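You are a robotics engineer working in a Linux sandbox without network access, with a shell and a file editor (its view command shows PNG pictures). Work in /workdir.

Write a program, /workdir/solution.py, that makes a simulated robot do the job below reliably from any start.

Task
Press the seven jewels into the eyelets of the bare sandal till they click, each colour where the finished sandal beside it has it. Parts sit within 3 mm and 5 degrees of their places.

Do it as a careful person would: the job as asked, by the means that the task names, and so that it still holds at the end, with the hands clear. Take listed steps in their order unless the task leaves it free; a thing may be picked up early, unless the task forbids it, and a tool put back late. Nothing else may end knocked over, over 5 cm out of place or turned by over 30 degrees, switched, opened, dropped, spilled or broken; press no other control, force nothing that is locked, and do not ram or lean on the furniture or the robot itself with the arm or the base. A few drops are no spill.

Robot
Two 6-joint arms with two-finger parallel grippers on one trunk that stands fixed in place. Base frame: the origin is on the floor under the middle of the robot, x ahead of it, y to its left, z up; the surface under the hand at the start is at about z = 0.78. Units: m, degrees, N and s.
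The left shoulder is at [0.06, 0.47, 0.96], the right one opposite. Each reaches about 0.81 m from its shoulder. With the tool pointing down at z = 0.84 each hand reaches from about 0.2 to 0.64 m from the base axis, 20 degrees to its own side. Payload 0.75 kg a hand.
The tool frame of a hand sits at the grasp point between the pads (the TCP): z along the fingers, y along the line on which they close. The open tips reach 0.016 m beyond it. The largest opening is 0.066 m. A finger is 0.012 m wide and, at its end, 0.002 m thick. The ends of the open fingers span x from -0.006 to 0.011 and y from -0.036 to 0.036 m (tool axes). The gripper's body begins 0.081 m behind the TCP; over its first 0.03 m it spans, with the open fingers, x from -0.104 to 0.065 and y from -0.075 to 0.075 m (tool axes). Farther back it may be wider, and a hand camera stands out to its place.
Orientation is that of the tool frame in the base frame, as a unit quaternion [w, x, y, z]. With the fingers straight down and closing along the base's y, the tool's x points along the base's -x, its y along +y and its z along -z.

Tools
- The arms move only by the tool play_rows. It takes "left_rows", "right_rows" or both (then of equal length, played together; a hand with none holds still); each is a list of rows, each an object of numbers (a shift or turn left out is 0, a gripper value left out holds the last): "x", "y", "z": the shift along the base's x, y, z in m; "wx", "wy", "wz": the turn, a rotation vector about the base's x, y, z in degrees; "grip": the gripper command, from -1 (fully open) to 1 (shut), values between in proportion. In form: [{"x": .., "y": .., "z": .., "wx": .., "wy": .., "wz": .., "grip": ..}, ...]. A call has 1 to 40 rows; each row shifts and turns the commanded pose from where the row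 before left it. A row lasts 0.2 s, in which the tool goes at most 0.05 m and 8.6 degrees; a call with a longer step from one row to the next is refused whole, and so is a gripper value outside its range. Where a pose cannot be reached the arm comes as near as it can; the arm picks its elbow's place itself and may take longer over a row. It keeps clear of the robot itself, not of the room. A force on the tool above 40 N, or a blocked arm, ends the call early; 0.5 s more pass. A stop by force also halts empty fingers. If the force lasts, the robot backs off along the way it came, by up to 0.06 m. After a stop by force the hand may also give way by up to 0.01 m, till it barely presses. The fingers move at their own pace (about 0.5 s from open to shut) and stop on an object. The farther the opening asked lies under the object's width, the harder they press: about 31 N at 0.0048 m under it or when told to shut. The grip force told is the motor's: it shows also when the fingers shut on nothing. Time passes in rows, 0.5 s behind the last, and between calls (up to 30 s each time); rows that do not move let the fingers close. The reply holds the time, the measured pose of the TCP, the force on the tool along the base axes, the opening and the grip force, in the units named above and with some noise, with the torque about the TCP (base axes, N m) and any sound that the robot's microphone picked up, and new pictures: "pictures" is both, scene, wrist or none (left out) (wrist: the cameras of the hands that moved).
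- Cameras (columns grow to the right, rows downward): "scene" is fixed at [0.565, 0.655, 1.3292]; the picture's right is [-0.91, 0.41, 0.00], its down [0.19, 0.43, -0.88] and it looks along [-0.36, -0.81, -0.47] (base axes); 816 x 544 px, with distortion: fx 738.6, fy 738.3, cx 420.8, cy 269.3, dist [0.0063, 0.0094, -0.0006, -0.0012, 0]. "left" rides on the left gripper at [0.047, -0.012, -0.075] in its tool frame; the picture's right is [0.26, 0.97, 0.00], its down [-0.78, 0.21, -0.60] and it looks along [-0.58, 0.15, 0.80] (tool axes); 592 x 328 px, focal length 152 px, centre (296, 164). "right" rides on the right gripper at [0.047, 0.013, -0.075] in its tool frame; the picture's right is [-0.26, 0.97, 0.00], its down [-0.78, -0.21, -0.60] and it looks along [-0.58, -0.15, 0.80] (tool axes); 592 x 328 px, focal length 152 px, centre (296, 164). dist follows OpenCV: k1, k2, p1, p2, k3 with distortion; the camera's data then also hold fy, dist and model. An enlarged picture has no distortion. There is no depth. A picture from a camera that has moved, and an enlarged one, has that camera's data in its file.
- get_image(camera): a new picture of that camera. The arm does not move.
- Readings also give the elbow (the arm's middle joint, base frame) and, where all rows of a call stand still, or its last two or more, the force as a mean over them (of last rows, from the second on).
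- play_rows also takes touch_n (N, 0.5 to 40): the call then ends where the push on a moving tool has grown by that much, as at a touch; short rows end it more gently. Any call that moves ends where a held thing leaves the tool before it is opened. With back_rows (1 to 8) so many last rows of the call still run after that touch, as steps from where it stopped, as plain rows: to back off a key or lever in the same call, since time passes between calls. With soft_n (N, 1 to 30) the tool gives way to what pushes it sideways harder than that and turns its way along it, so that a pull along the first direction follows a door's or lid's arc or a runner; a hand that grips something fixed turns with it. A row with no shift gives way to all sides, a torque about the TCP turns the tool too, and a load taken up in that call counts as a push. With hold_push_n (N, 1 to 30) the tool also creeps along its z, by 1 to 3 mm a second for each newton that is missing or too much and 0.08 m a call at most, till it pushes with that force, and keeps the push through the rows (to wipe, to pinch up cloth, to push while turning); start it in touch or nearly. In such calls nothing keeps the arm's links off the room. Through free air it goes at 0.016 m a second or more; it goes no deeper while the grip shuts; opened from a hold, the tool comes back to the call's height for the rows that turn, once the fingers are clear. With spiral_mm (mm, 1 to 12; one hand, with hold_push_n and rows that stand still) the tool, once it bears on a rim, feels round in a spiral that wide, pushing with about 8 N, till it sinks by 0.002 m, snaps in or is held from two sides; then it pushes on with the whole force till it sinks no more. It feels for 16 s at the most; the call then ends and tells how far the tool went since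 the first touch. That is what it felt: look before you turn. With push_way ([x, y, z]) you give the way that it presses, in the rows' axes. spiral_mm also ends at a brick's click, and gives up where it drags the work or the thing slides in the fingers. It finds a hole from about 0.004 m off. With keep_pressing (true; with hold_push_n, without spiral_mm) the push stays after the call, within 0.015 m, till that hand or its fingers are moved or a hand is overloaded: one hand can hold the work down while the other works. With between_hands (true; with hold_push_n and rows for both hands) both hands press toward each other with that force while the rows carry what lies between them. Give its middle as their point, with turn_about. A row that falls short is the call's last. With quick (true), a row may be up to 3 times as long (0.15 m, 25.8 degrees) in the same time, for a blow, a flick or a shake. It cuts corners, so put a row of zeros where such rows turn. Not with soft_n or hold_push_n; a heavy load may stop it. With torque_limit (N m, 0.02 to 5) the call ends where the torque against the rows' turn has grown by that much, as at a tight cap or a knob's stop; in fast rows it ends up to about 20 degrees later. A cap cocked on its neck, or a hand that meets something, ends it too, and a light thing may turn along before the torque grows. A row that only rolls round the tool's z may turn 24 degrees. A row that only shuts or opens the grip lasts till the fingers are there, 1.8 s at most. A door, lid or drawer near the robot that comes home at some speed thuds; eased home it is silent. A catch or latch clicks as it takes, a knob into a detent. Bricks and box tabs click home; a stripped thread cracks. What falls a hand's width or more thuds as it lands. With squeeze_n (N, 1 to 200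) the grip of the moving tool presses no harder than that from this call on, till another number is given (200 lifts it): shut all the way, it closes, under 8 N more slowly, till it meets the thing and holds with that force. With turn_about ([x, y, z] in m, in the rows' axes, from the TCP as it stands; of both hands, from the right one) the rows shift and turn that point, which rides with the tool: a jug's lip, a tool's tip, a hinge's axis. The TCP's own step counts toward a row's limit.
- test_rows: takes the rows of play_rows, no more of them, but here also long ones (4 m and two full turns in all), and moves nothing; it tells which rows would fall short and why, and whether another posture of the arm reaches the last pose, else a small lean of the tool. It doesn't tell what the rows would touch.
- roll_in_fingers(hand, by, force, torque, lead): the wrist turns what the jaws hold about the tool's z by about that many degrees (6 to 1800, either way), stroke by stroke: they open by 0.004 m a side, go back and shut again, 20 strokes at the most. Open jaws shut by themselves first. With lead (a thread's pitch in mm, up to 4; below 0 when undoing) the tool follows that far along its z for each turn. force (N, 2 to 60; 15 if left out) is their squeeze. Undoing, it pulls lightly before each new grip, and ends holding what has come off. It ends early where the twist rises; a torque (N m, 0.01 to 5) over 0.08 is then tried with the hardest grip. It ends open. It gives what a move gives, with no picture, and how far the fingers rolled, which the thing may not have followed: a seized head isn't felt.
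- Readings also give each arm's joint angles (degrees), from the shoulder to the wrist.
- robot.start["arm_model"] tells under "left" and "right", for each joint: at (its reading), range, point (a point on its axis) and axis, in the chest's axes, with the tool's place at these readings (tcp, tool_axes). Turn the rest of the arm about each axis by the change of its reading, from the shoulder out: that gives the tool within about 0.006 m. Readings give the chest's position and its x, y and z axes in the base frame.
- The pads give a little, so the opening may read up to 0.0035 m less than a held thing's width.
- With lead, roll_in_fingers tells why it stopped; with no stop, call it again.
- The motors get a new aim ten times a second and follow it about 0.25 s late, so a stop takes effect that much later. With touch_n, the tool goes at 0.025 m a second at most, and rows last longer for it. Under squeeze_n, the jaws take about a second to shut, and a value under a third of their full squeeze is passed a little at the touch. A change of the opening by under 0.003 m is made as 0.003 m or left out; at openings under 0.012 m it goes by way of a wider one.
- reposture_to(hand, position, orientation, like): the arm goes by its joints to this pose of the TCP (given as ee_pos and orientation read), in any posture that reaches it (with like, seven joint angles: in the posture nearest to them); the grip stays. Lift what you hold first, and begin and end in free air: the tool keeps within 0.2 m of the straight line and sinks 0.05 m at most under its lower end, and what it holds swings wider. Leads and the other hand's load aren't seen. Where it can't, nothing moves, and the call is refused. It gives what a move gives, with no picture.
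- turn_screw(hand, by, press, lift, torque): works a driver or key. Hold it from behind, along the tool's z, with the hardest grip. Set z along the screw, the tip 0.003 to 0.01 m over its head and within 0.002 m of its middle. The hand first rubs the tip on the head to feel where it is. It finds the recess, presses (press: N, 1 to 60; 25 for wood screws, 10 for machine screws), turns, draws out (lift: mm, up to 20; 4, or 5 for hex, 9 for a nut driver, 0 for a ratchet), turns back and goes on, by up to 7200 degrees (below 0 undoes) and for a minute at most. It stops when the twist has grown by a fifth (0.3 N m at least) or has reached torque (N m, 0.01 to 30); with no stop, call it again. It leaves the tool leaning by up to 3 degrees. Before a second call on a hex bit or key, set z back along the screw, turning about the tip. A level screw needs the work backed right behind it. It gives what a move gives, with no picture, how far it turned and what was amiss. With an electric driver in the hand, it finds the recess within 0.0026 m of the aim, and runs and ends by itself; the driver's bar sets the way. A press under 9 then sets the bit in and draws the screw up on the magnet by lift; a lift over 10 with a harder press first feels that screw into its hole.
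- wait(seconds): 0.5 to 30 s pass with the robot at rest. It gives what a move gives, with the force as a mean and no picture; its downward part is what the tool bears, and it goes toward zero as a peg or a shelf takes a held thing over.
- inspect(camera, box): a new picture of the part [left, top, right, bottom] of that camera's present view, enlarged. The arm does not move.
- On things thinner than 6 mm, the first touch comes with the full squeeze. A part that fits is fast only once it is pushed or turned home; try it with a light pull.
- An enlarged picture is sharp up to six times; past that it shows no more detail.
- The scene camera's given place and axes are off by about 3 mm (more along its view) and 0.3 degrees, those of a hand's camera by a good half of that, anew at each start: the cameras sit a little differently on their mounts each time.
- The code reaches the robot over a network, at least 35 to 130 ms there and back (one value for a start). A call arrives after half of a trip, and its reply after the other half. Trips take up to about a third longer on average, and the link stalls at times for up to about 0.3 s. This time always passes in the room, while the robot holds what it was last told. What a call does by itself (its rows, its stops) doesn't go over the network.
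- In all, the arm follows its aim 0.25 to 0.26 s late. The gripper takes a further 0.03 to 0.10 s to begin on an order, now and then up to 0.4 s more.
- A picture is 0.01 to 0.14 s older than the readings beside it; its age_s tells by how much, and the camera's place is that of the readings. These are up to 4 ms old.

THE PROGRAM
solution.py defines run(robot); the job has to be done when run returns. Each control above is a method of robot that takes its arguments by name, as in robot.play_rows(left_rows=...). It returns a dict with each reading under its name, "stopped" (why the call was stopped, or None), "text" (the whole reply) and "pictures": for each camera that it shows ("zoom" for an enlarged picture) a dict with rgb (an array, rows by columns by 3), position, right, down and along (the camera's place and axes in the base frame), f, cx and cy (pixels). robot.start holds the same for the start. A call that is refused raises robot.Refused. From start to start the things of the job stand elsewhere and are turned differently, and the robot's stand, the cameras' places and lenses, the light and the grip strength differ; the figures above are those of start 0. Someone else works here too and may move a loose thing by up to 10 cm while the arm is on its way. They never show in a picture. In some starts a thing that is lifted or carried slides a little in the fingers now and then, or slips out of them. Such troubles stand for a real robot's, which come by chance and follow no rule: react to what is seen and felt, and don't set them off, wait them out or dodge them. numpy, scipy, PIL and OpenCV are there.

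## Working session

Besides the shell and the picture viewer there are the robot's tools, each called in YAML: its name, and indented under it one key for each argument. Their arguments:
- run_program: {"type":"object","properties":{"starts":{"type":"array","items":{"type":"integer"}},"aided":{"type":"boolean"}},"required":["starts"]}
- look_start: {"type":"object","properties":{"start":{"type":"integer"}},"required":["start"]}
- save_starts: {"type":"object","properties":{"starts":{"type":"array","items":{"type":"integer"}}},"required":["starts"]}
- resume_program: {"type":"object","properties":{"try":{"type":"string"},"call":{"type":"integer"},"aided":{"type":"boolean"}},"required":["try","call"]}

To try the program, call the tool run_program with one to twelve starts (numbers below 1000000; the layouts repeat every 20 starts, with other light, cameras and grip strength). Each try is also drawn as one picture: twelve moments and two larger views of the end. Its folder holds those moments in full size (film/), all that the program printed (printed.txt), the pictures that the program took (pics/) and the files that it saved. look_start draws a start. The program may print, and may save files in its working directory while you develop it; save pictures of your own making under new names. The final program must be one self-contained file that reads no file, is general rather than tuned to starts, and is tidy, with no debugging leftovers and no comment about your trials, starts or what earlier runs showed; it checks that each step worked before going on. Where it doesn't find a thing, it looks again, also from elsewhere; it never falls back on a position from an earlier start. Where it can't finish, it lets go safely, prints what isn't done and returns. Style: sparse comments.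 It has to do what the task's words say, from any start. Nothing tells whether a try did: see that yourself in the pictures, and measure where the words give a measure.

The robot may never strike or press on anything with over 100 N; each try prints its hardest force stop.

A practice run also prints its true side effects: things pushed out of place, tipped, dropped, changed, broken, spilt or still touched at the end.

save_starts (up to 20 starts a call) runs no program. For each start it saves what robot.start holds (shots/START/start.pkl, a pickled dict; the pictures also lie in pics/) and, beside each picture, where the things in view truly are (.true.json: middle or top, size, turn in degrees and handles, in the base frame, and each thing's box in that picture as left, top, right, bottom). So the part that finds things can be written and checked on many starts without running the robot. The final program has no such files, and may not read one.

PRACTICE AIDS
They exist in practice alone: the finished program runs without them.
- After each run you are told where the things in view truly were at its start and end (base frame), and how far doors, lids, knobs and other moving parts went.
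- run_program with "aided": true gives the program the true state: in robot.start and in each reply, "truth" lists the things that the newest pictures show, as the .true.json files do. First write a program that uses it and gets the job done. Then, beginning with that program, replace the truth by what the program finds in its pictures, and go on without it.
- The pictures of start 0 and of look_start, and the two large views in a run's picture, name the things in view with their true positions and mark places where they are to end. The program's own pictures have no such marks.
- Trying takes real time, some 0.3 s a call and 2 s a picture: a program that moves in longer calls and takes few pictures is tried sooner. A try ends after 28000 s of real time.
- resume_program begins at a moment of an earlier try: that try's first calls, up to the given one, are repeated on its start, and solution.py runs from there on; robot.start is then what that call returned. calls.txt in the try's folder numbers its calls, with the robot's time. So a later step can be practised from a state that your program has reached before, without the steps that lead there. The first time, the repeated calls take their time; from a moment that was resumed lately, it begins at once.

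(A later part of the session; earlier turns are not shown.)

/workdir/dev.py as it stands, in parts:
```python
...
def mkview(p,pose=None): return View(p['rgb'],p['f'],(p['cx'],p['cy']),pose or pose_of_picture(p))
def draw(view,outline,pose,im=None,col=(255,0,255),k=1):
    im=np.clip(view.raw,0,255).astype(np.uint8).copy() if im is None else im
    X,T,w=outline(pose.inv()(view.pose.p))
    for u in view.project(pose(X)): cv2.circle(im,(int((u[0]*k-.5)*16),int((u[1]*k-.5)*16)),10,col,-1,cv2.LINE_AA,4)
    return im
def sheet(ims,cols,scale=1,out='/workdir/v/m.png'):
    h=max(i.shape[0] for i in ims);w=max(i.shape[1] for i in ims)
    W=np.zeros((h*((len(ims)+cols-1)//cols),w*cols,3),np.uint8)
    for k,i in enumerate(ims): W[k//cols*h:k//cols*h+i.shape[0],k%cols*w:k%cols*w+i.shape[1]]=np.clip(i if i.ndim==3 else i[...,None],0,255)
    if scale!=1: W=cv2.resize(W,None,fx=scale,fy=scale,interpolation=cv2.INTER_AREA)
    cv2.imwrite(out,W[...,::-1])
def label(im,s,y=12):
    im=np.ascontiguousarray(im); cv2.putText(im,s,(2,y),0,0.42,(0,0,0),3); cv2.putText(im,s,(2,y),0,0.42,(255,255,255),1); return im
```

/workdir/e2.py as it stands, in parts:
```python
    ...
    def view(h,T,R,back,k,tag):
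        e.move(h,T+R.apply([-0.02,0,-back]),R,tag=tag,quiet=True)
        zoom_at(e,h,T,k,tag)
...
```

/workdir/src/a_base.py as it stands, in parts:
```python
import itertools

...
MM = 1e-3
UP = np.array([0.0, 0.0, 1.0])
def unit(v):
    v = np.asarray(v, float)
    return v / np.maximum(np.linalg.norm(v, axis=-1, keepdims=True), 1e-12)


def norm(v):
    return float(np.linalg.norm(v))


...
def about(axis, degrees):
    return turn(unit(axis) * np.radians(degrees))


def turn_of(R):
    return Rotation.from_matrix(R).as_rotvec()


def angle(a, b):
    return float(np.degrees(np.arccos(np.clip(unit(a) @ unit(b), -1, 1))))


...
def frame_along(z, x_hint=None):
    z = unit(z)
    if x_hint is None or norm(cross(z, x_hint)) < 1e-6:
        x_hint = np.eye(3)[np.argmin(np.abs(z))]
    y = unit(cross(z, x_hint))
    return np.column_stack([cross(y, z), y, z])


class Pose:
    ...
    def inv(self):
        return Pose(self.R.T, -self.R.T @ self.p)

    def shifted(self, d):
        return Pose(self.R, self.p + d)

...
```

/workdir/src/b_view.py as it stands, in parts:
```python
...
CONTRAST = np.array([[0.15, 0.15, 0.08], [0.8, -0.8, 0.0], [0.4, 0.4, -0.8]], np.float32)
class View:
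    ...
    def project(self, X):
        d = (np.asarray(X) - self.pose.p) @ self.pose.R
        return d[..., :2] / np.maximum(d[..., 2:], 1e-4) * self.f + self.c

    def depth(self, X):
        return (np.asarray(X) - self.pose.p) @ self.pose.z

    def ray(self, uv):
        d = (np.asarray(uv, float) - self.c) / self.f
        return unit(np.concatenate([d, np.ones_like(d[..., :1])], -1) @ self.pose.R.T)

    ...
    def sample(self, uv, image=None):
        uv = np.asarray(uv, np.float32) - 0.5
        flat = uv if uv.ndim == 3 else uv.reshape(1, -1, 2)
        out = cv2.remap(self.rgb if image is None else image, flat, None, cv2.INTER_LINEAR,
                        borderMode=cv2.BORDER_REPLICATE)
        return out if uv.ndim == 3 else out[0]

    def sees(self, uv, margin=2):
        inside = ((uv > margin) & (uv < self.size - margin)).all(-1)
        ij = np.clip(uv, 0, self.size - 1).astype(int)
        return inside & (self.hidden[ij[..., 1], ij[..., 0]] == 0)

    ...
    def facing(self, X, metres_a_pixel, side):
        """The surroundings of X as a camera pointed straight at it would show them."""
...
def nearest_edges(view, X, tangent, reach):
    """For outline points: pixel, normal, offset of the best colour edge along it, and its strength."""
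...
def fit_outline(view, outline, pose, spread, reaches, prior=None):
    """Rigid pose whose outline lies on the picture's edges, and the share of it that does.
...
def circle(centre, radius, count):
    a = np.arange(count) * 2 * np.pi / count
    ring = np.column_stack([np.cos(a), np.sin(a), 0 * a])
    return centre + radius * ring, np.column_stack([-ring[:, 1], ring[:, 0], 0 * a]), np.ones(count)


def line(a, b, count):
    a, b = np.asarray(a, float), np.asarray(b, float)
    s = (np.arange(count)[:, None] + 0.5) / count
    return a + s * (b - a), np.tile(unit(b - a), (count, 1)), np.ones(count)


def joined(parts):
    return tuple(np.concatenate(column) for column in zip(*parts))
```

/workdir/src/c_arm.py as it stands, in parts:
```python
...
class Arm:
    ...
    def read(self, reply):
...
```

View /workdir/v/m.png

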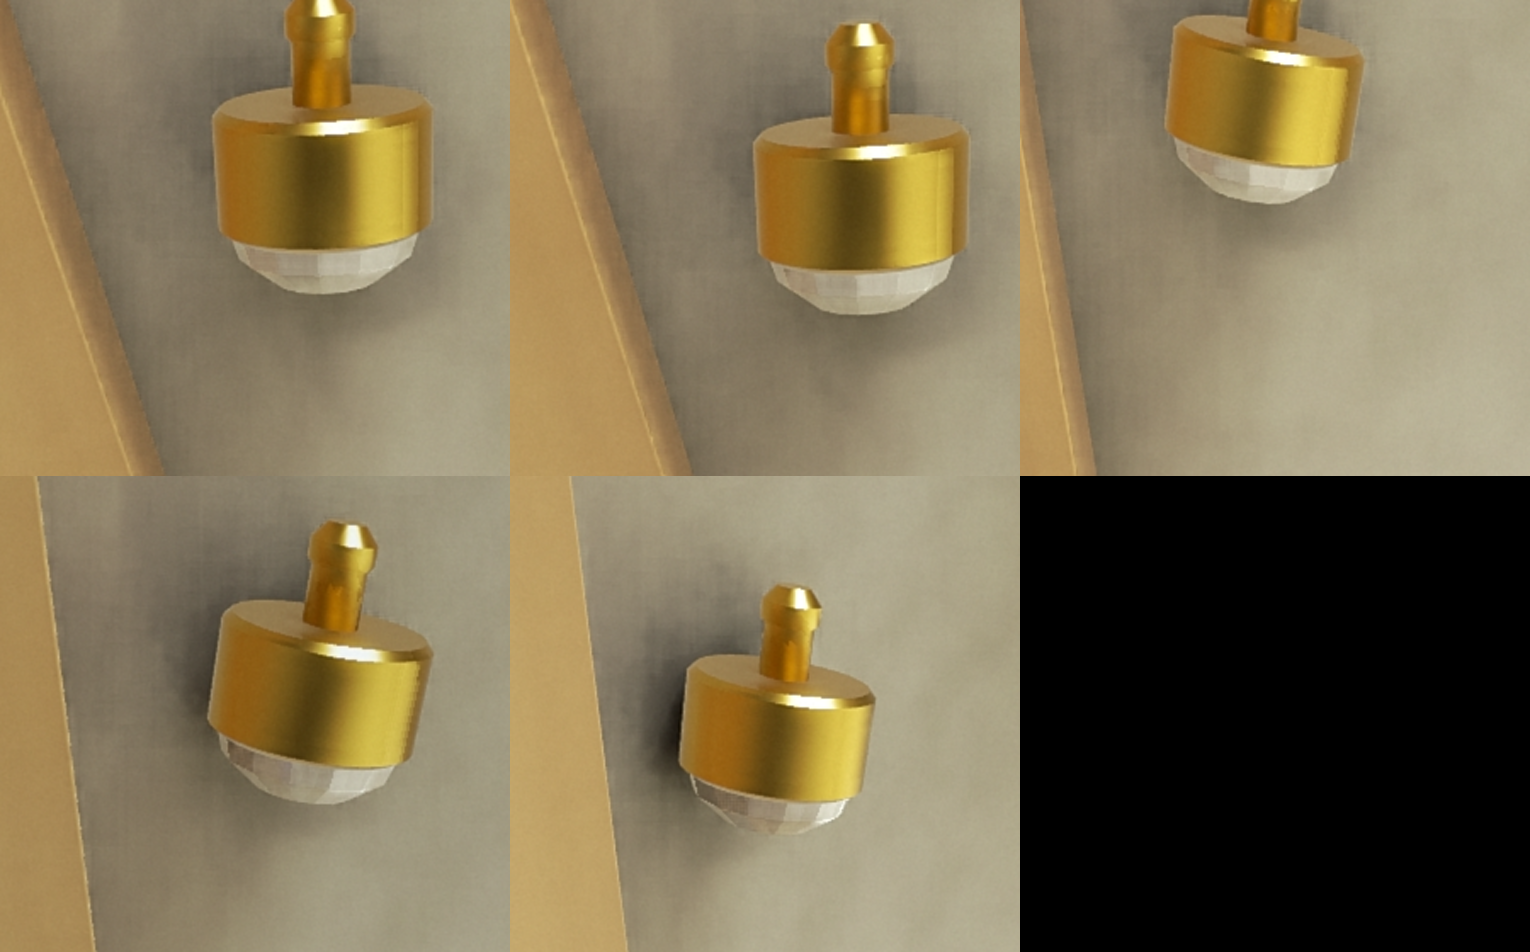

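```bash
cd /workdir && cat > src/d_jewel.py <<'E'


# ---------------------------------------------------------------- jewels

# Radius and height of a jewel from the pin's tip to the stone's top, about the middle of its brass cup.
PROFILE = MM * np.array([(0, -11.5), (1.5, -11.5), (2.4, -10), (2.4, -9), (2, -8.3), (2, -4.5), (7.4, -4.5),
                         (8, -3.9), (8, 4.5), (7, 4.5), (6.3, 5.9), (3.8, 7.5), (0, 7.5)])
RIM, STONE = 8, 9


def radius_at(z):
    return np.interp(z, PROFILE[:, 1] + 1e-8 * np.arange(len(PROFILE)), PROFILE[:, 0], left=-1, right=-1)


def jewel_outline(eye):
    """Edges of a jewel that show from eye."""
    far, azimuth = np.hypot(eye[0], eye[1]), np.arctan2(eye[1], eye[0])
    run = np.diff(PROFILE, axis=0)
    normal = unit(np.column_stack([run[:, 1], -run[:, 0]]))
    level = normal[:, 0] * PROFILE[:-1, 0] + normal[:, 1] * (PROFILE[:-1, 1] - eye[2])
    parts = []
    for k, (r, z) in enumerate(PROFILE[1:-1], 1):
        X, T, w = circle((0, 0, z), r, int(r / 0.13e-3))
        towards = X[:, :2] @ eye[:2] / r
        below, above = normal[k - 1, 0] * towards > level[k - 1], normal[k, 0] * towards > level[k]
        keep = (below | above) if k == STONE or (k == RIM and eye[2] < z) else below != above
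        parts.append((X[keep], T[keep], w[keep]))
    for k in np.flatnonzero(np.abs(level) < normal[:, 0] * far):
        for sign in (-1, 1):
            a = azimuth + sign * np.arccos(level[k] / (normal[k, 0] * far))
            ends = PROFILE[k:k + 2, [0, 0, 1]] * [np.cos(a), np.sin(a), 1]
            parts.append(line(*ends, int(norm(run[k]) / 0.8e-3 + 0.7)))
    X, T, w = joined(parts)
    path = X[:, None] + unit(eye - X)[:, None] * MM * np.arange(1, 20, 1.3)[:, None]
    shown = ~(np.hypot(path[..., 0], path[..., 1]) < radius_at(path[..., 2]) - 0.15 * MM).any(1)
    return X[shown], T[shown], w[shown]


def jewel_faces(eye, points):
    """What the lines of sight through these points meet first: 0 nothing, 1 brass, 2 the stone."""
    path = points[:, None] - unit(eye - points)[:, None] * MM * np.arange(-13, 13, 0.4)[:, None]
    inside = np.hypot(path[..., 0], path[..., 1]) < radius_at(path[..., 2])
    height = path[np.arange(len(points)), inside.argmax(1), 2]
    return inside.any(1) * (1 + (height > PROFILE[STONE, 1]))


def brass_map(rgb):
    r, g, b = np.moveaxis(np.log(rgb + 6), -1, 0)
    return np.clip((g - b - 0.25) / 0.8, 0, 1) * np.clip((r - g + 0.12) / 0.12, 0, 1)


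GRAIN, STAMP, SECTORS = 0.7 * MM, 41, 8


@functools.lru_cache(maxsize=None)
def jewel_stamps():
    """Look of a jewel for axes spread evenly round a camera: axis, brass filter, edge pixels and their sectors."""
    stamps = []
    grid = (np.mgrid[:STAMP, :STAMP][::-1].reshape(2, -1).T - STAMP // 2) * GRAIN
    for tilt in np.radians(np.arange(0, 181, 18)):
        count = max(1, round(24 * np.sin(tilt)))
        R = about([0, 1, 0], np.degrees(tilt))
        eye = np.array([0, 0, -0.15]) @ R
        faces = jewel_faces(eye, np.column_stack([grid, np.zeros(len(grid))]) @ R).reshape(STAMP, STAMP)
        brass, stone = (faces == 1) * 1.0, (faces == 2) * 1.0
        around = cv2.dilate(brass + stone, np.ones((7, 7))) - brass + stone
        weights = (brass / brass.sum() - around / around.sum()).astype(np.float32)
        X, T, _ = jewel_outline(eye)
        for roll in np.arange(count) * 360 / count:
            Q = about(UP, roll) @ R
            x, t = X[::2] @ Q.T, T[::2] @ Q.T
            pixels = np.round(x[:, :2] * 0.15 / (0.15 + x[:, 2:]) / GRAIN).astype(int) + STAMP // 2
            sectors = np.round(np.arctan2(t[:, 0], -t[:, 1]) / np.pi * SECTORS).astype(int) % SECTORS
            spin = cv2.getRotationMatrix2D((STAMP // 2, STAMP // 2), -roll, 1)
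            stamps.append((Q[:, 2], cv2.warpAffine(weights, spin, (STAMP, STAMP)), pixels, sectors))
    return stamps


def edge_sectors(rgb, hidden):
    """Strength of edges, by the direction across them."""
    tone = rgb @ CONTRAST.T / (cv2.blur(rgb.mean(2), (9, 9))[..., None] + 40)
    gx, gy = cv2.Sobel(tone, -1, 1, 0) / 4, cv2.Sobel(tone, -1, 0, 1) / 4
    xx, yy, xy = (gx * gx).sum(2), (gy * gy).sum(2), (gx * gy).sum(2)
    strength, across = np.sqrt(xx + yy), 0.5 * np.arctan2(2 * xy, xx - yy)
    strength = strength / (strength + 0.06) * (strength > 0.8 * cv2.blur(strength, (5, 5)))
    return [np.where(hidden, 0.25, strength * np.cos(across - k * np.pi / SECTORS) ** 8).astype(np.float32)
            for k in range(SECTORS)]


def jewel_guesses(view, place, within, axis=None, cone=180, count=5):
    """Rough poses of a jewel near place, the likeliest first."""
    span = 2 * int(within / GRAIN) + 1
    near = view.facing(place, GRAIN, span + STAMP - 1)
    hidden = near.hidden > 0
    brass = np.where(hidden, 0.2, brass_map(near.rgb)).astype(np.float32)
    edges = edge_sectors(near.rgb, hidden)
    found = []
    for direction, weights, pixels, sectors in jewel_stamps():
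        direction = near.pose.R @ direction
        if axis is None or angle(direction, axis) < cone:
            score = sum(edges[s][v:v + span, u:u + span] for (u, v), s in zip(pixels, sectors)) / len(pixels)
            _, best, _, at = cv2.minMaxLoc(score + 0.6 * cv2.matchTemplate(brass, weights, cv2.TM_CCORR))
            spot = near.pose.p + near.ray(np.array(at) + STAMP / 2) * norm(place - near.pose.p)
            found.append((best, Pose(frame_along(direction), spot)))
    picked = []
    for score, pose in sorted(found, key=lambda item: -item[0]):
        if len(picked) < count and all(angle(pose.z, p.z) > 30 or norm(pose.p - p.p) > 5 * MM for _, p in picked):
            picked.append((score, pose))
    return [pose for score, pose in picked if score > 0.7 * picked[0][0]]


class Jewel:
    """A jewel's pose as one picture shows it, with how well it fits and its stone's tone."""

    def __init__(self, view, guess, spread, prior=None):
        pixel = max(norm(guess.p - view.pose.p) / view.f, 0.2 * MM)
        near = view.facing(guess.p, pixel, 2 * int(0.02 / pixel))
        reaches = [max(2.0, r * MM / pixel) for r in (2.2, 1.8, 1.4, 1.0, 0.8, 0.6, 0.4, 0.4)]
        self.pose, self.fit = fit_outline(near, jewel_outline, guess, spread, reaches, prior)
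        self.eye = view.pose.p
        grid = np.mgrid[-14:14.1:0.7, -14:14.1:0.7].reshape(2, -1).T * MM
        points = self.pose.p + grid @ near.pose.R[:, :2].T
        faces = jewel_faces(self.pose.inv()(self.eye), self.pose.inv()(points))
        uv = near.project(points)
        rgb, seen = near.sample(uv), near.sees(uv)
        brass = brass_map(rgb)
        cup, stone = seen & (faces == 1), seen & (faces == 2)
        self.shown = float(seen[faces > 0].mean()) if faces.any() else 0.0
        self.tone = np.median(rgb[stone], axis=0) if stone.sum() > 40 else None
        wrong = (1 - np.clip(2 * brass[cup], 0, 1)).sum() + np.clip(2 * brass[stone] - 0.6, 0, 1).sum()
        self.score = self.fit - wrong / max(cup.sum() + stone.sum(), 1) - max(0.0, 0.6 - self.shown)
        if cup.sum() < 20 or brass[cup].mean() < 0.35:
            self.score -= 0.4


def find_jewel(view, place, within, axis=None, cone=180, depth=0.012):
    """The jewel near place that fits best."""
    guesses = jewel_guesses(view, place, within, axis, cone)
    return max((Jewel(view, g, [depth] * 3 + [0.5] * 3) for g in guesses), key=lambda j: j.score, default=None)
E
sed -i 's/^import itertools/import functools\nimport itertools/' src/a_base.py
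cat > j1.py <<'E'
from dev import *
import time
L=pickle.load(open('runs/004_start0/log.pkl','rb'))
D=[(r['pictures']['zoom'],np.array([0.409,-0.002,0.8]),'w') for r in L if r['tag'].startswith('jew') and 'zoom' in r['pictures']]
for d in ['runs/006_start1','runs/006_start3','runs/006_start8','runs/006_start13']:
    for r in pickle.load(open(d+'/log.pkl','rb')):
        if r['tag'].startswith('jewel'):
            t=eval(r['tag'][6:]); D.append((r['pictures']['zoom'],np.array(t['centre']),f"{t['name'][:3]} {t.get('tilt')}"))
def crop(v,J,txt='',pix=0.15e-3,side=200):
    n=v.facing(J.pose.p,pix,side); n.raw=n.rgb
    return label(draw(n,jewel_outline,J.pose),txt)
if __name__=='__main__':
    ims=[];out=[]
    for p,c,n in D:
        v=mkview(p); t=time.time(); J=find_jewel(v,c,0.02); out.append(J.pose)
        ims.append(crop(v,J,f"{n} t{angle(J.pose.z,UP):.0f} f{J.fit:.2f} s{J.score:.2f}"))
    print(time.time()-t); sheet(ims,8); pickle.dump([(p.R,p.p) for p in out],open('v/jp.pkl','wb'))
E
python3 j1.py
```

```text
0.13376855850219727
```

View /workdir/v/m.png

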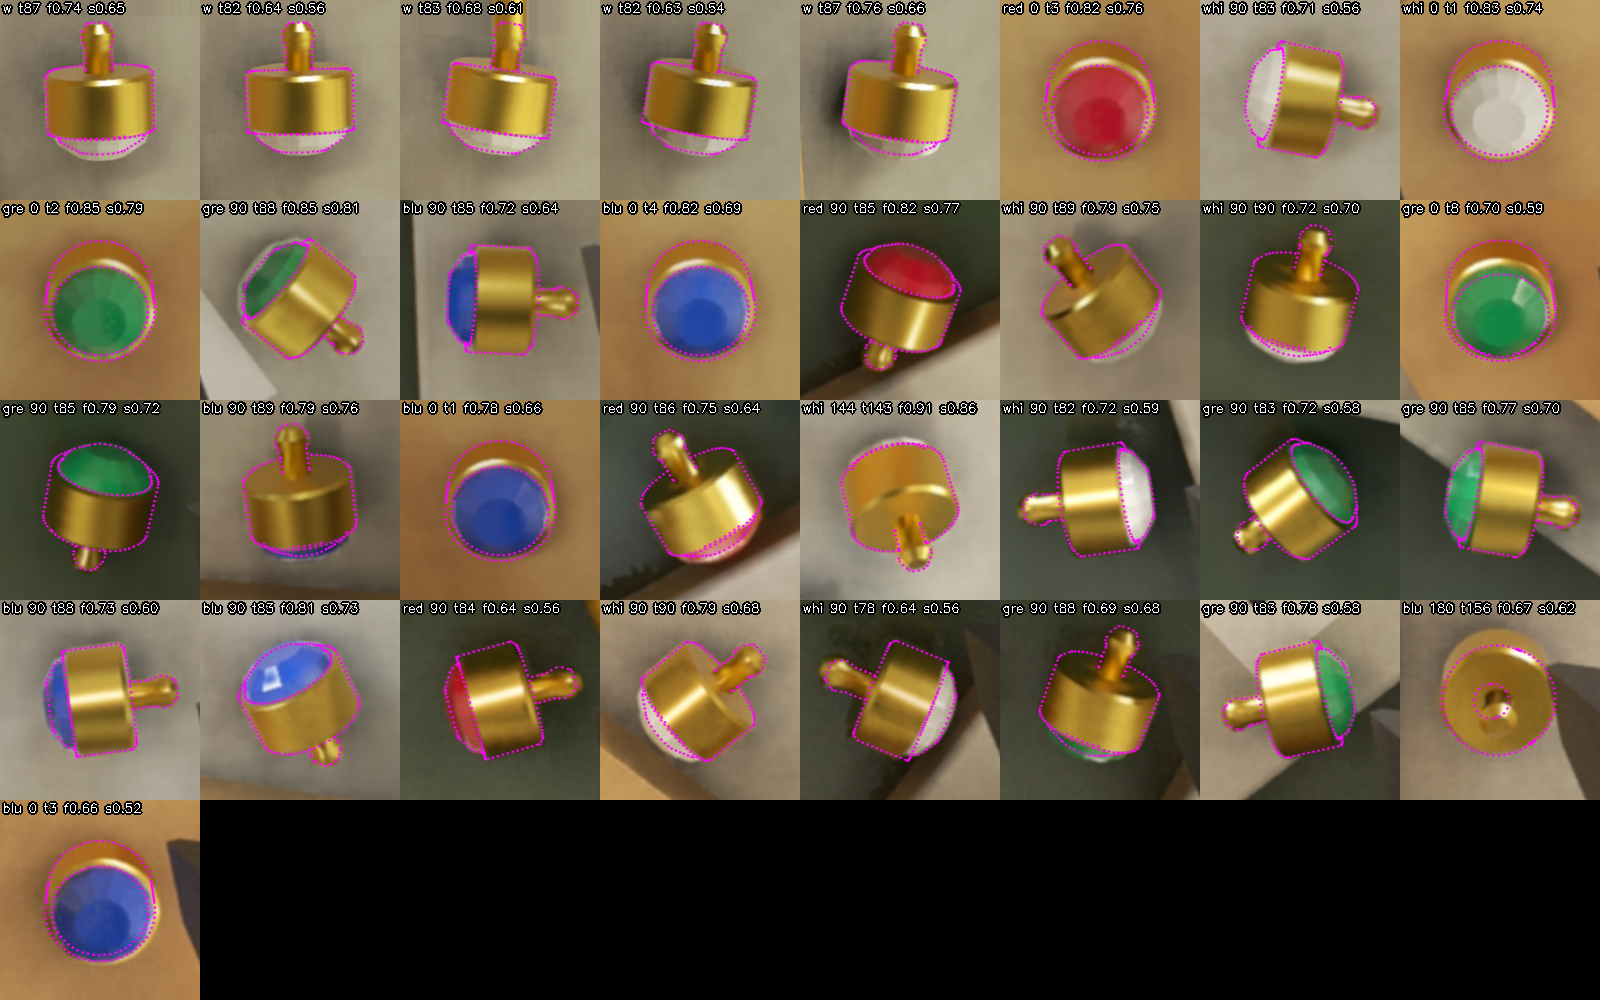

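```bash
cd /workdir && cat > j2.py <<'E'
from j1 import *
import dev
PS=[Pose(*a) for a in pickle.load(open('v/jp.pkl','rb'))]
V=[mkview(p) for p,c,n in D]
def prof(x):
    h,ch,rs,r1,z1,r2,z2,pl,rt,rb,rp=x
    return MM*np.array([(0,-h-pl),(rt,-h-pl),(rb,-h-pl+1.4),(rb,-h-pl+2.5),(rp,-h-pl+3.0),(rp,-h),(8-ch,-h),(8,-h+ch),(8,h),(rs,h),(r1,h+z1),(r2,h+z2),(0,h+z2)])
x=np.array([4.25,.5,7,6.1,1.9,3.6,3.7,7,1.3,2.4,2.0])
def ev(x,keep=False):
    PROFILE[:]=prof(x); s=0
    for k,(v,P) in enumerate(zip(V,PS)):
        J=Jewel(v,P,[.012]*3+[.5]*3)
        if keep: PS[k]=J.pose
        pix=0.1e-3; n=v.facing(J.pose.p,pix,400)
        X,T,w=jewel_outline(J.pose.inv()(v.pose.p)); uv,_,o,st=nearest_edges(n,J.pose(X),T@J.pose.R.T,4)
        s+=np.mean(np.clip(st/0.03,0,1)/(1+(o/1.5)**2))
    return s/len(V)
best=ev(x,True);best=ev(x,True)
for step in(.25,.12,.12,.06):
    for i in range(len(x)):
        for sg in(1,-1):
            ok=False
            while True:
                y=x.copy();y[i]+=sg*step; s=ev(y)
                if s>best: best,x,ok=s,y,True
                else: break
            if ok: break
    best=ev(x,True); print(step,best,x)
ims=[]
for (p,c,n),v in zip(D,V):
    J=find_jewel(v,c,0.02); ims.append(crop(v,J,f"{n} t{angle(J.pose.z,UP):.0f} f{J.fit:.2f} s{J.score:.2f}"))
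sheet(ims[:32],8); print(PROFILE.T*1e3)
E
time python3 j2.py
```

```text
0.25 0.68341995941816 [4.25 0.75 7.25 6.6  2.15 4.35 3.95 7.   1.3  2.4  2.  ]
0.12 0.7063952018552212 [4.25 0.63 6.89 6.6  2.15 4.23 3.95 7.   1.3  2.4  2.12]
0.12 0.7068021018640241 [4.25 0.75 6.89 6.6  2.15 4.23 3.95 7.   1.3  2.4  2.12]
0.06 0.7040619781632588 [4.25 0.75 6.89 6.6  2.15 4.23 3.95 7.   1.3  2.4  2.12]
[[  0.     1.3    2.4    2.4    2.12   2.12   7.25   8.     8.     6.89   6.6    4.23   0.  ]
 [-11.25 -11.25  -9.85  -8.75  -8.25  -4.25  -4.25  -3.5    4.25   4.25   6.4    8.2    8.2 ]]
real	1m28.602s
user	1m22.330s
sys	0m8.615s
```

View /workdir/v/m.png

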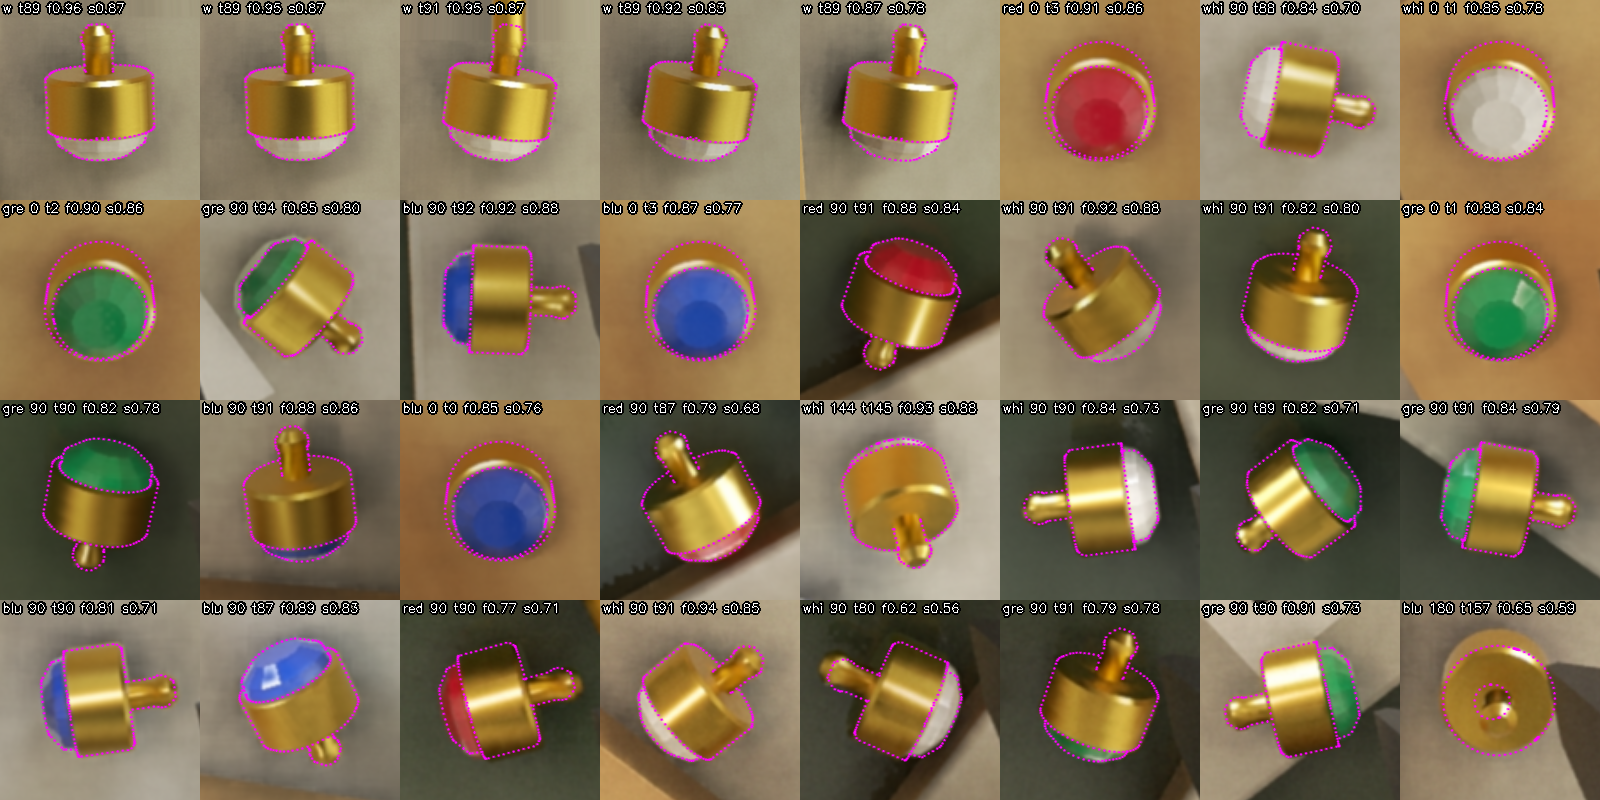

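```bash
cd /workdir && python3 - <<'E'
s=open('src/d_jewel.py').read()
a=s.index('PROFILE = MM'); b=s.index('RIM, STONE')
s=s[:a]+'''PROFILE = MM * np.array([(0, -11.25), (1.3, -11.25), (2.4, -9.85), (2.4, -8.75), (2.1, -8.25), (2.1, -4.25),
                         (7.3, -4.25), (8, -3.55), (8, 4.25), (6.9, 4.25), (6.6, 6.3), (4.2, 8.1), (0, 8.1)])
'''+s[b:]
s=s.replace("count=5):","count=7):").replace("angle(pose.z, p.z) > 30","angle(pose.z, p.z) > 20")
open('src/d_jewel.py','w').write(s)
E
cat > j3.py <<'E'
from j1 import *
PAT=MM*np.array([(0,0,0),(28.5,0,-.6),(-28.5,0,-.6),(15.2,31.5,0),(-15.2,31.5,0),(15.2,-31.5,0),(-15.2,-31.5,0)])
ims=[];ALL=[];AX=[]
for d in ['runs/004_start0']+sorted(glob.glob('runs/006_*')):
    L=pickle.load(open(d+'/log.pkl','rb'))
    F=np.array([0.502,0.223,0.857]) if '004' in d else np.array([t['centre'] for t in L[0]['TH'] if t['name']=='sandal board'][0])+[.062,.123,.065]
    for r in L:
        if r['tag'].startswith('fin') and r['tag']!='fingers' and 'zoom' in r['pictures']:
            v=mkview(r['pictures']['zoom']); c=find_jewel(v,F,0.014,UP,25,0.02)
            Js=[find_jewel(v,c.pose.p+p,0.007,UP,25,0.02) for p in PAT]
            im=None
            for J in Js: im=draw(v,jewel_outline,J.pose,im)
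            ims.append(im); ok=np.array([J.score>0.65 for J in Js]); P=np.array([J.pose.p for J in Js])
            if ok.sum()>=6:
                R=Rotation.align_vectors(P[ok]-P[ok].mean(0),PAT[ok]-PAT[ok].mean(0))[0].as_matrix()
                Q=(P-P[ok].mean(0))@R+PAT[ok].mean(0); Q[~ok]=np.nan; ALL.append(Q); A=np.array([J.pose.z for J in Js])@R; A[~ok]=np.nan; AX.append(A)
print(len(ALL)); print(np.hstack([np.nanmedian(ALL,0)*1e3,np.nanstd(ALL,0)*1e3,np.nanmedian(AX,0)[:,:2]*57.3,np.nanstd(AX,0)[:,:2]*57.3]))
sheet(ims[:6],3,0.9)
E
python3 j3.py
```

```text
3
[[  0.03  -0.94  -0.95   0.18   0.11   0.33  -1.28  10.91   5.11   3.56]
 [ 27.7    0.61   0.41   0.52   0.17   0.42  -3.87  -0.16   1.95   4.26]
 [-28.53   0.36  -0.55   0.01   0.43   0.     0.31  -0.83   0.12   1.44]
 [ 15.89  31.6   -0.67   0.68   0.72   0.54 -11.74  -1.38   8.15   1.12]
 [-15.46  31.17   0.76   0.22   0.84   0.47  -0.41  -2.76   4.35   4.86]
 [ 15.14 -31.17  -0.2    0.37   1.51   0.08   1.66  -1.24   2.76   3.35]
 [-15.25 -31.69   0.33   0.01   0.39   0.06   1.66  -2.43   1.44   0.95]]
```

View /workdir/v/m.png

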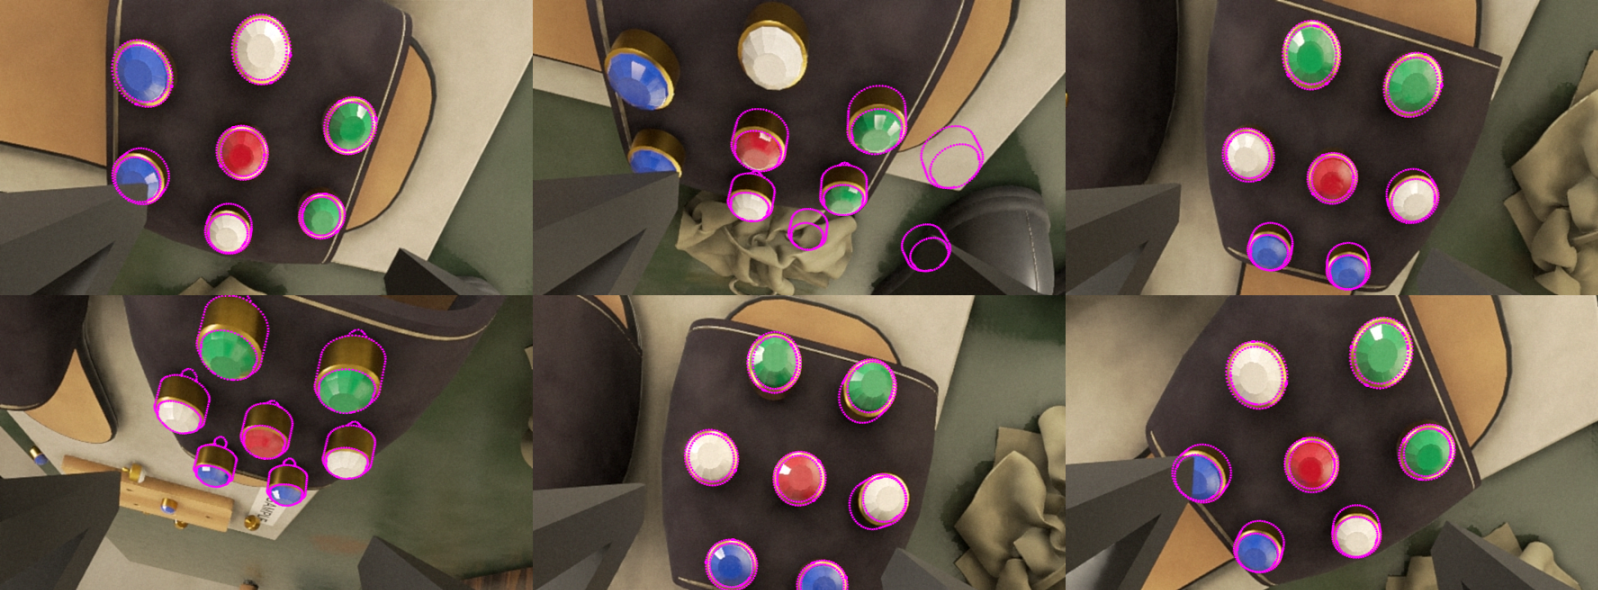

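```bash
cd /workdir && cat > t2.py <<'E'
from dev import *
ims=[]
for d in sorted(glob.glob('runs/006_*'))[:6]:
    L=pickle.load(open(d+'/log.pkl','rb'))
    ims+=[r['pictures']['zoom']['rgb'] for r in L if r['tag']=='bare'][:1]
for d in sorted(glob.glob('runs/006_*'))[:3]:
    L=pickle.load(open(d+'/log.pkl','rb'))
    ims+=[r['pictures']['left']['rgb'] for r in L if r['tag']=='survey' and 'left' in r['pictures']][:1]
sheet(ims,3,0.9)
E
python3 t2.py
```

```text
(no output)
```

View /workdir/v/m.png

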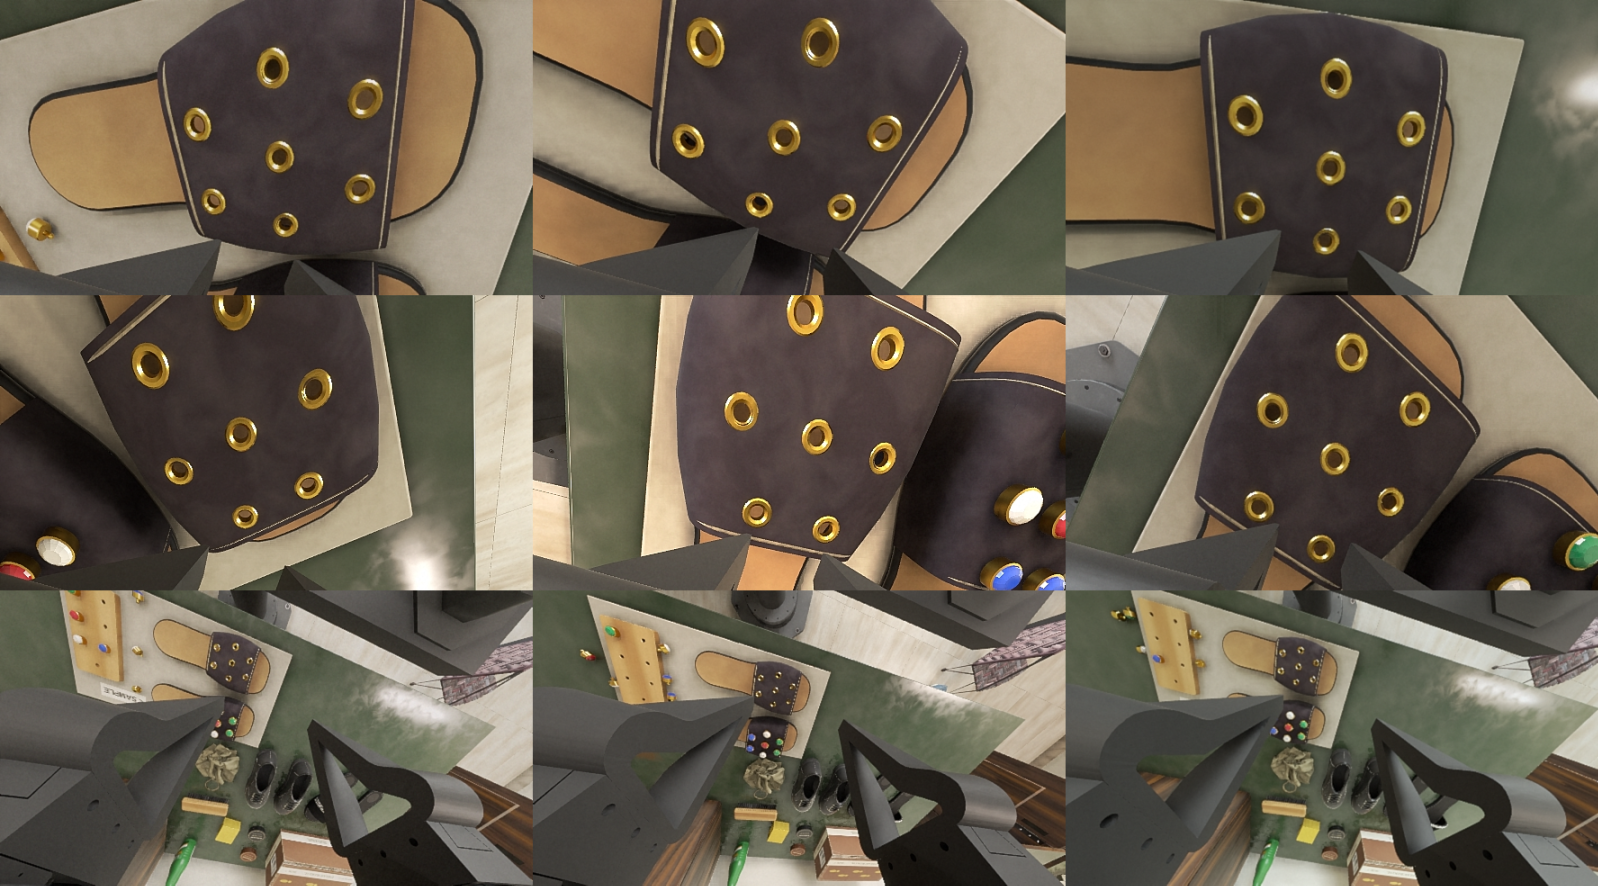

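```bash
cd /workdir && cat > src/e_strap.py <<'E'


# ---------------------------------------------------------------- sandals

# A strap's frame lies in its middle eyelet, with y along the sandal.
EYELETS = MM * np.array([(0, 0, 0), (28.5, 0, -0.6), (-28.5, 0, -0.6), (15.2, 31.5, 0), (-15.2, 31.5, 0),
                         (15.2, -31.5, 0), (-15.2, -31.5, 0)])
RING = [5.75 * MM]
SEAT = np.array([0, 0, 4.6 * MM])


def strap_outline(filled):
    """Outline of a strap's seven places: a jewel where one is set, else the eyelet."""

    def outline(eye):
        parts = []
        for spot, full in zip(EYELETS, filled):
            if full:
                X, T, w = jewel_outline(eye - spot - SEAT)
                head = X[:, 2] > -4.3 * MM
                parts.append((X[head] + spot + SEAT, T[head], 0.4 * w[head]))
            else:
                parts.append(circle(spot, RING[0], 36))
        return joined(parts)

    return outline


def best_placing(view, outline, poses, pixel):
    """Of many poses, the one whose outline meets most edges of the right direction."""
    middle = poses[len(poses) // 2]
    X, T, w = (part[::2] for part in outline(middle.inv()(view.pose.p)))
    near = view.facing(middle(X.mean(0)), pixel, 2 * int((np.ptp(X, axis=0).max() / 2 + 0.03) / pixel))
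    edges = np.array([cv2.dilate(e, np.ones((2, 2))) for e in edge_sectors(near.rgb, near.hidden > 0)])
    t = near.project(middle(X + 1e-4 * T)) - near.project(middle(X))
    sectors = np.round(np.arctan2(t[:, 0], -t[:, 1]) / np.pi * SECTORS).astype(int) % SECTORS
    uv = np.clip(near.project([pose(X) for pose in poses]) + 0.5, 0, near.size - 1).astype(int)
    return poses[int(np.argmax(edges[sectors, uv[..., 1], uv[..., 0]] @ w))]


def spread_round(pose, view, across, along, step):
    """Copies of pose, shifted across and along the line of sight."""
    R = frame_along(pose.p - view.pose.p)
    side = np.arange(-int(across / step), int(across / step) + 1) * step
    deep = np.arange(-int(along / step / 3), int(along / step / 3) + 1) * step * 3
    return [pose.shifted(R @ d) for d in itertools.product(side, side, deep)]


def fit_strap(view, guess, filled, within, spread):
    outline = strap_outline(filled)
    pose = best_placing(view, outline, spread_round(guess, view, within, within, 0.8 * MM), 0.5 * MM)
    pixel = view.depth(pose.p) / view.f
    reaches = [max(2.0, r * MM / pixel) for r in (2.5, 2.0, 1.5, 1.0, 0.7, 0.5, 0.4)]
    return fit_outline(view, outline, pose, spread, reaches, guess)
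E
cat > j4.py <<'E'
from j1 import *
DS={'fin':[],'bare':[]}
for d in ['runs/004_start0']+sorted(glob.glob('runs/006_*')):
    L=pickle.load(open(d+'/log.pkl','rb'))
    B=np.array([.44,.1,.792]) if '004' in d else np.array([t['centre'] for t in L[0]['TH'] if t['name']=='sandal board'][0])
    for r in L:
        k=r['tag'].split(' ')[0]
        if k in DS and 'zoom' in r['pictures']:
            v=mkview(r['pictures']['zoom']); g=Pose(np.eye(3),B+[.062*(1 if k=='fin' else -1),.123,.061]); f=[k=='fin']*7
            P,s=fit_strap(v,g,f,0.016,[.02]*3+[.1]*3)
            print(d[5:],k,round(s,2),(P.p-g.p)*1e3,np.degrees(turn_of(P.R)))
            if s>0.5: DS[k].append([v,P])
def ev(k):
    s=0;o=strap_outline([k=='fin']*7)
    for it in DS[k]:
        v=it[0];P,_=fit_outline(v,o,it[1],[.02]*3+[.1]*3,(2.5,2,2)); 
        X,T,w=o(P.inv()(v.pose.p)); uv,_,of,st=nearest_edges(v,P(X),T@P.R.T,2.5)
        s+=np.mean(np.clip(st/0.05,0,1)/(1+(of/0.7)**2))
    return s/len(DS[k])
def setp(x):
    a,b,c,dz,r=x; EYELETS[:]=MM*np.array([(0,0,0),(a,0,dz),(-a,0,dz),(b,c,0),(-b,c,0),(b,-c,0),(-b,-c,0)]); RING[0]=r*MM
x=np.array([28.5,15.2,31.5,-.6,5.75])
def opt(k,dirs):
    global x
    setp(x);best=ev(k)
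    for step in(.2,.1,.1,.05):
        for d in dirs:
            for sg in(1,-1):
                while True:
                    y=x+sg*step*np.array(d);setp(y);s=ev(k)
                    if s>best: best,x=s,y
                    else: break
    print(k,best,x)
I=np.eye(5)
opt('fin',[[1,.53,1.1,0,0],I[0],I[1],I[2],I[3]]); opt('bare',[I[4],I[0],I[1],I[3]])
E
time python3 j4.py
```

```text
004_start0 bare 0.97 [ 2.5  -8.25 -4.94] [-4.25 -2.63  0.98]
004_start0 bare 0.9 [ -2.23 -14.01  -0.11] [-5.35 -1.51 -0.29]
004_start0 bare 0.95 [ 1.39 -6.23 -8.96] [-3.18 -1.59  1.2 ]
004_start0 bare 0.97 [ 1.78 -8.74 -4.64] [-4.14 -2.38  0.99]
004_start0 bare 0.97 [ 0.47 -9.12 -4.24] [-4.22 -2.29  0.99]
004_start0 bare 0.95 [  0.71 -10.08  -5.66] [-4.99 -2.78  0.29]
004_start0 bare 0.93 [-0.53 -5.3  -4.85] [-2.61 -1.33  1.46]
004_start0 bare 0.96 [-0.06 -8.   -3.58] [-4.28 -1.92  0.92]
004_start0 bare 0.97 [ -2.3  -12.75  -2.87] [-5.91 -2.09 -0.15]
004_start0 bare 0.96 [ 1.63 -9.14 -5.69] [-4.4  -2.23  0.83]
004_start0 bare 0.94 [ 2.21 -8.09 -4.58] [-3.95 -2.51  0.99]
004_start0 bare 0.91 [ 2.31 -6.73 -3.99] [-4.  -1.9  0.9]
004_start0 bare 0.96 [ 1.03 -3.33 -7.96] [-2.75 -1.12  1.47]
004_start0 bare 0.85 [  1.8  -10.57  -2.28] [-4.83 -2.92 -0.1 ]
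004_start0 fin 0.73 [ 3.04 -8.28 -3.49] [-3.3  -1.46  1.2 ]
004_start0 fin 0.76 [ -0.11 -13.13   1.14] [-4.88 -1.48 -0.03]
004_start0 fin 0.8 [ 0.93 -9.08 -3.04] [-2.61 -2.    1.24]
004_start0 fin 0.76 [-2.55 -4.59 -7.17] [-1.94 -0.03  1.67]
004_start0 fin 0.73 [ 1.39 -9.79 -3.62] [-3.73 -2.76  0.71]
004_start0 fin 0.77 [ 1.46 -9.14 -3.44] [-2.62 -1.56  1.32]
006_start1 bare 0.41 [ 6.3   0.9  -8.97] [ 3.25 -0.43 -0.57]
006_start1 bare 0.41 [ 7.98 -3.03 -3.57] [ 3.27 -3.82 -0.15]
006_start1 bare 0.44 [10.18 -2.53 -8.33] [ 5.98 -1.88 -0.76]
006_start1 fin 0.54 [ 7.15 -1.83 -5.91] [-3.28  1.78 -3.66]
006_start10 bare 0.96 [ 0.01 -6.43 -3.04] [-4.7  -0.28  0.25]
006_start10 bare 0.98 [-0.68 -6.77 -4.04] [-5.01 -0.15  0.12]
006_start10 bare 0.97 [-2.6  -7.18 -4.7 ] [-5.17 -0.48  0.23]
006_start10 fin 0.76 [-0.13 -7.24 -3.2 ] [-4.06  0.92 -0.08]
006_start13 bare 0.97 [ 6.13  0.1  -2.56] [-0.39 -2.16 -0.74]
006_start13 bare 0.93 [ 6.53 -1.48 -0.31] [-0.99 -2.98 -0.89]
006_start13 bare 0.97 [ 8.31 -1.51 -1.21] [-0.83 -2.76 -1.02]
006_start13 fin 0.75 [ 4.94  1.04 -3.03] [ 0.21 -0.43 -0.37]
006_start2 bare 0.94 [ 8.44 -6.81 -4.08] [-1.85 -2.86 -0.35]
006_start2 bare 0.96 [ 4.18 -6.9  -5.79] [-1.55 -2.67 -0.02]
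006_start2 bare 0.94 [ 6.52 -6.23 -5.65] [-1.87 -2.06 -0.42]
006_start2 fin 0.81 [ 5.79 -4.7  -6.82] [-0.34 -1.26  1.12]
006_start3 bare 0.94 [ 6.78  2.78 -3.79] [-1.49  1.22 -2.53]
006_start3 bare 0.94 [ 3.9   3.1  -3.69] [-2.68  1.37 -3.34]
006_start3 bare 0.94 [ 6.41  2.77 -5.74] [-1.71  0.92 -2.8 ]
006_start3 fin 0.83 [ 0.38  3.59 -5.51] [-1.88  2.86 -3.12]
006_start4 bare 0.95 [ 5.04 -2.59 -6.74] [-3.89 -0.23 -2.12]
006_start4 bare 0.94 [ 4.14 -4.62 -7.33] [-3.99 -0.51 -2.2 ]
006_start4 bare 0.93 [ 4.28 -3.9  -7.46] [-4.1   0.31 -2.21]
006_start4 fin 0.77 [ 4.31 -2.68 -6.77] [-2.56  0.48 -2.01]
006_start6 bare 0.96 [-7.76 -3.63 -5.81] [-5.77  2.43  2.98]
006_start6 bare 0.56 [-2.37 -4.21 -2.79] [2.01 2.22 3.31]
006_start6 bare 0.98 [-4.2   0.46 -6.25] [-5.96  2.19  3.24]
006_start6 fin 0.65 [-5.79 -6.67 -1.04] [-1.32  1.38  1.86]
006_start8 bare 0.97 [-2.1  -2.94 -3.78] [-2.97 -0.68  2.98]
006_start8 bare 0.94 [ 6.09 -5.01 -4.52] [-1.92 -2.22  3.42]
006_start8 bare 0.96 [ 3.69 -6.13 -4.24] [-2.13 -2.86  3.5 ]
006_start8 fin 0.66 [ 2.25 -3.81 -2.29] [0.11 0.41 3.85]
fin 0.614728060565015 [27.8  14.91 30.9  -0.6   5.75]
bare 0.7560470987675668 [27.95 14.91 30.9  -0.7   5.6 ]
real	0m47.394s
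user	0m48.784s
sys	0m4.079s
```

```bash
cd /workdir && python3 - <<'E'
s=open('src/e_strap.py').read()
a=s.index('EYELETS = MM'); b=s.index('SEAT =')
s=s[:a]+'''EYELETS = MM * np.array([(0, 0, 0), (28, 0, -0.7), (-28, 0, -0.7), (15, 31, 0), (-15, 31, 0), (15, -31, 0), (-15, -31, 0)])
RING = 5.6 * MM
'''+s[b:].replace('RING[0]','RING')
open('src/e_strap.py','w').write(s)
E
cat > t2.py <<'E'
from dev import *
ims=[]
for d in ['runs/006_start1','runs/006_start6']:
    L=pickle.load(open(d+'/log.pkl','rb'))
    B=np.array([t['centre'] for t in L[0]['TH'] if t['name']=='sandal board'][0])
    print([t for t in L[0]['TH'] if 'bare' in t['name']][:1])
    for r in L:
        k=r['tag']
        if k=='bare' or (k=='fin' and d[-1]=='1'):
            v=mkview(r['pictures']['zoom']); g=Pose(np.eye(3),B+[.062*(1 if k=='fin' else -1),.123,.061]); f=[k=='fin']*7
            P,s=fit_strap(v,g,f,0.016,[.02]*3+[.1]*3); ims.append(label(draw(v,strap_outline(f),P),'%.2f'%s))
sheet(ims[:6],3,0.9)
E
python3 t2.py
```

```text
[{'name': 'bare sandal', 'centre': [0.328, 0.07, 0.822], 'size': [0.25, 0.103, 0.061], 'yaw': 90.0, 'tilt': 0, 'foot_top_z': [0.792, 0.853]}]
[{'name': 'bare sandal', 'centre': [0.378, 0.12, 0.822], 'size': [0.25, 0.103, 0.061], 'yaw': 90.0, 'tilt': 0, 'foot_top_z': [0.792, 0.853]}]
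```

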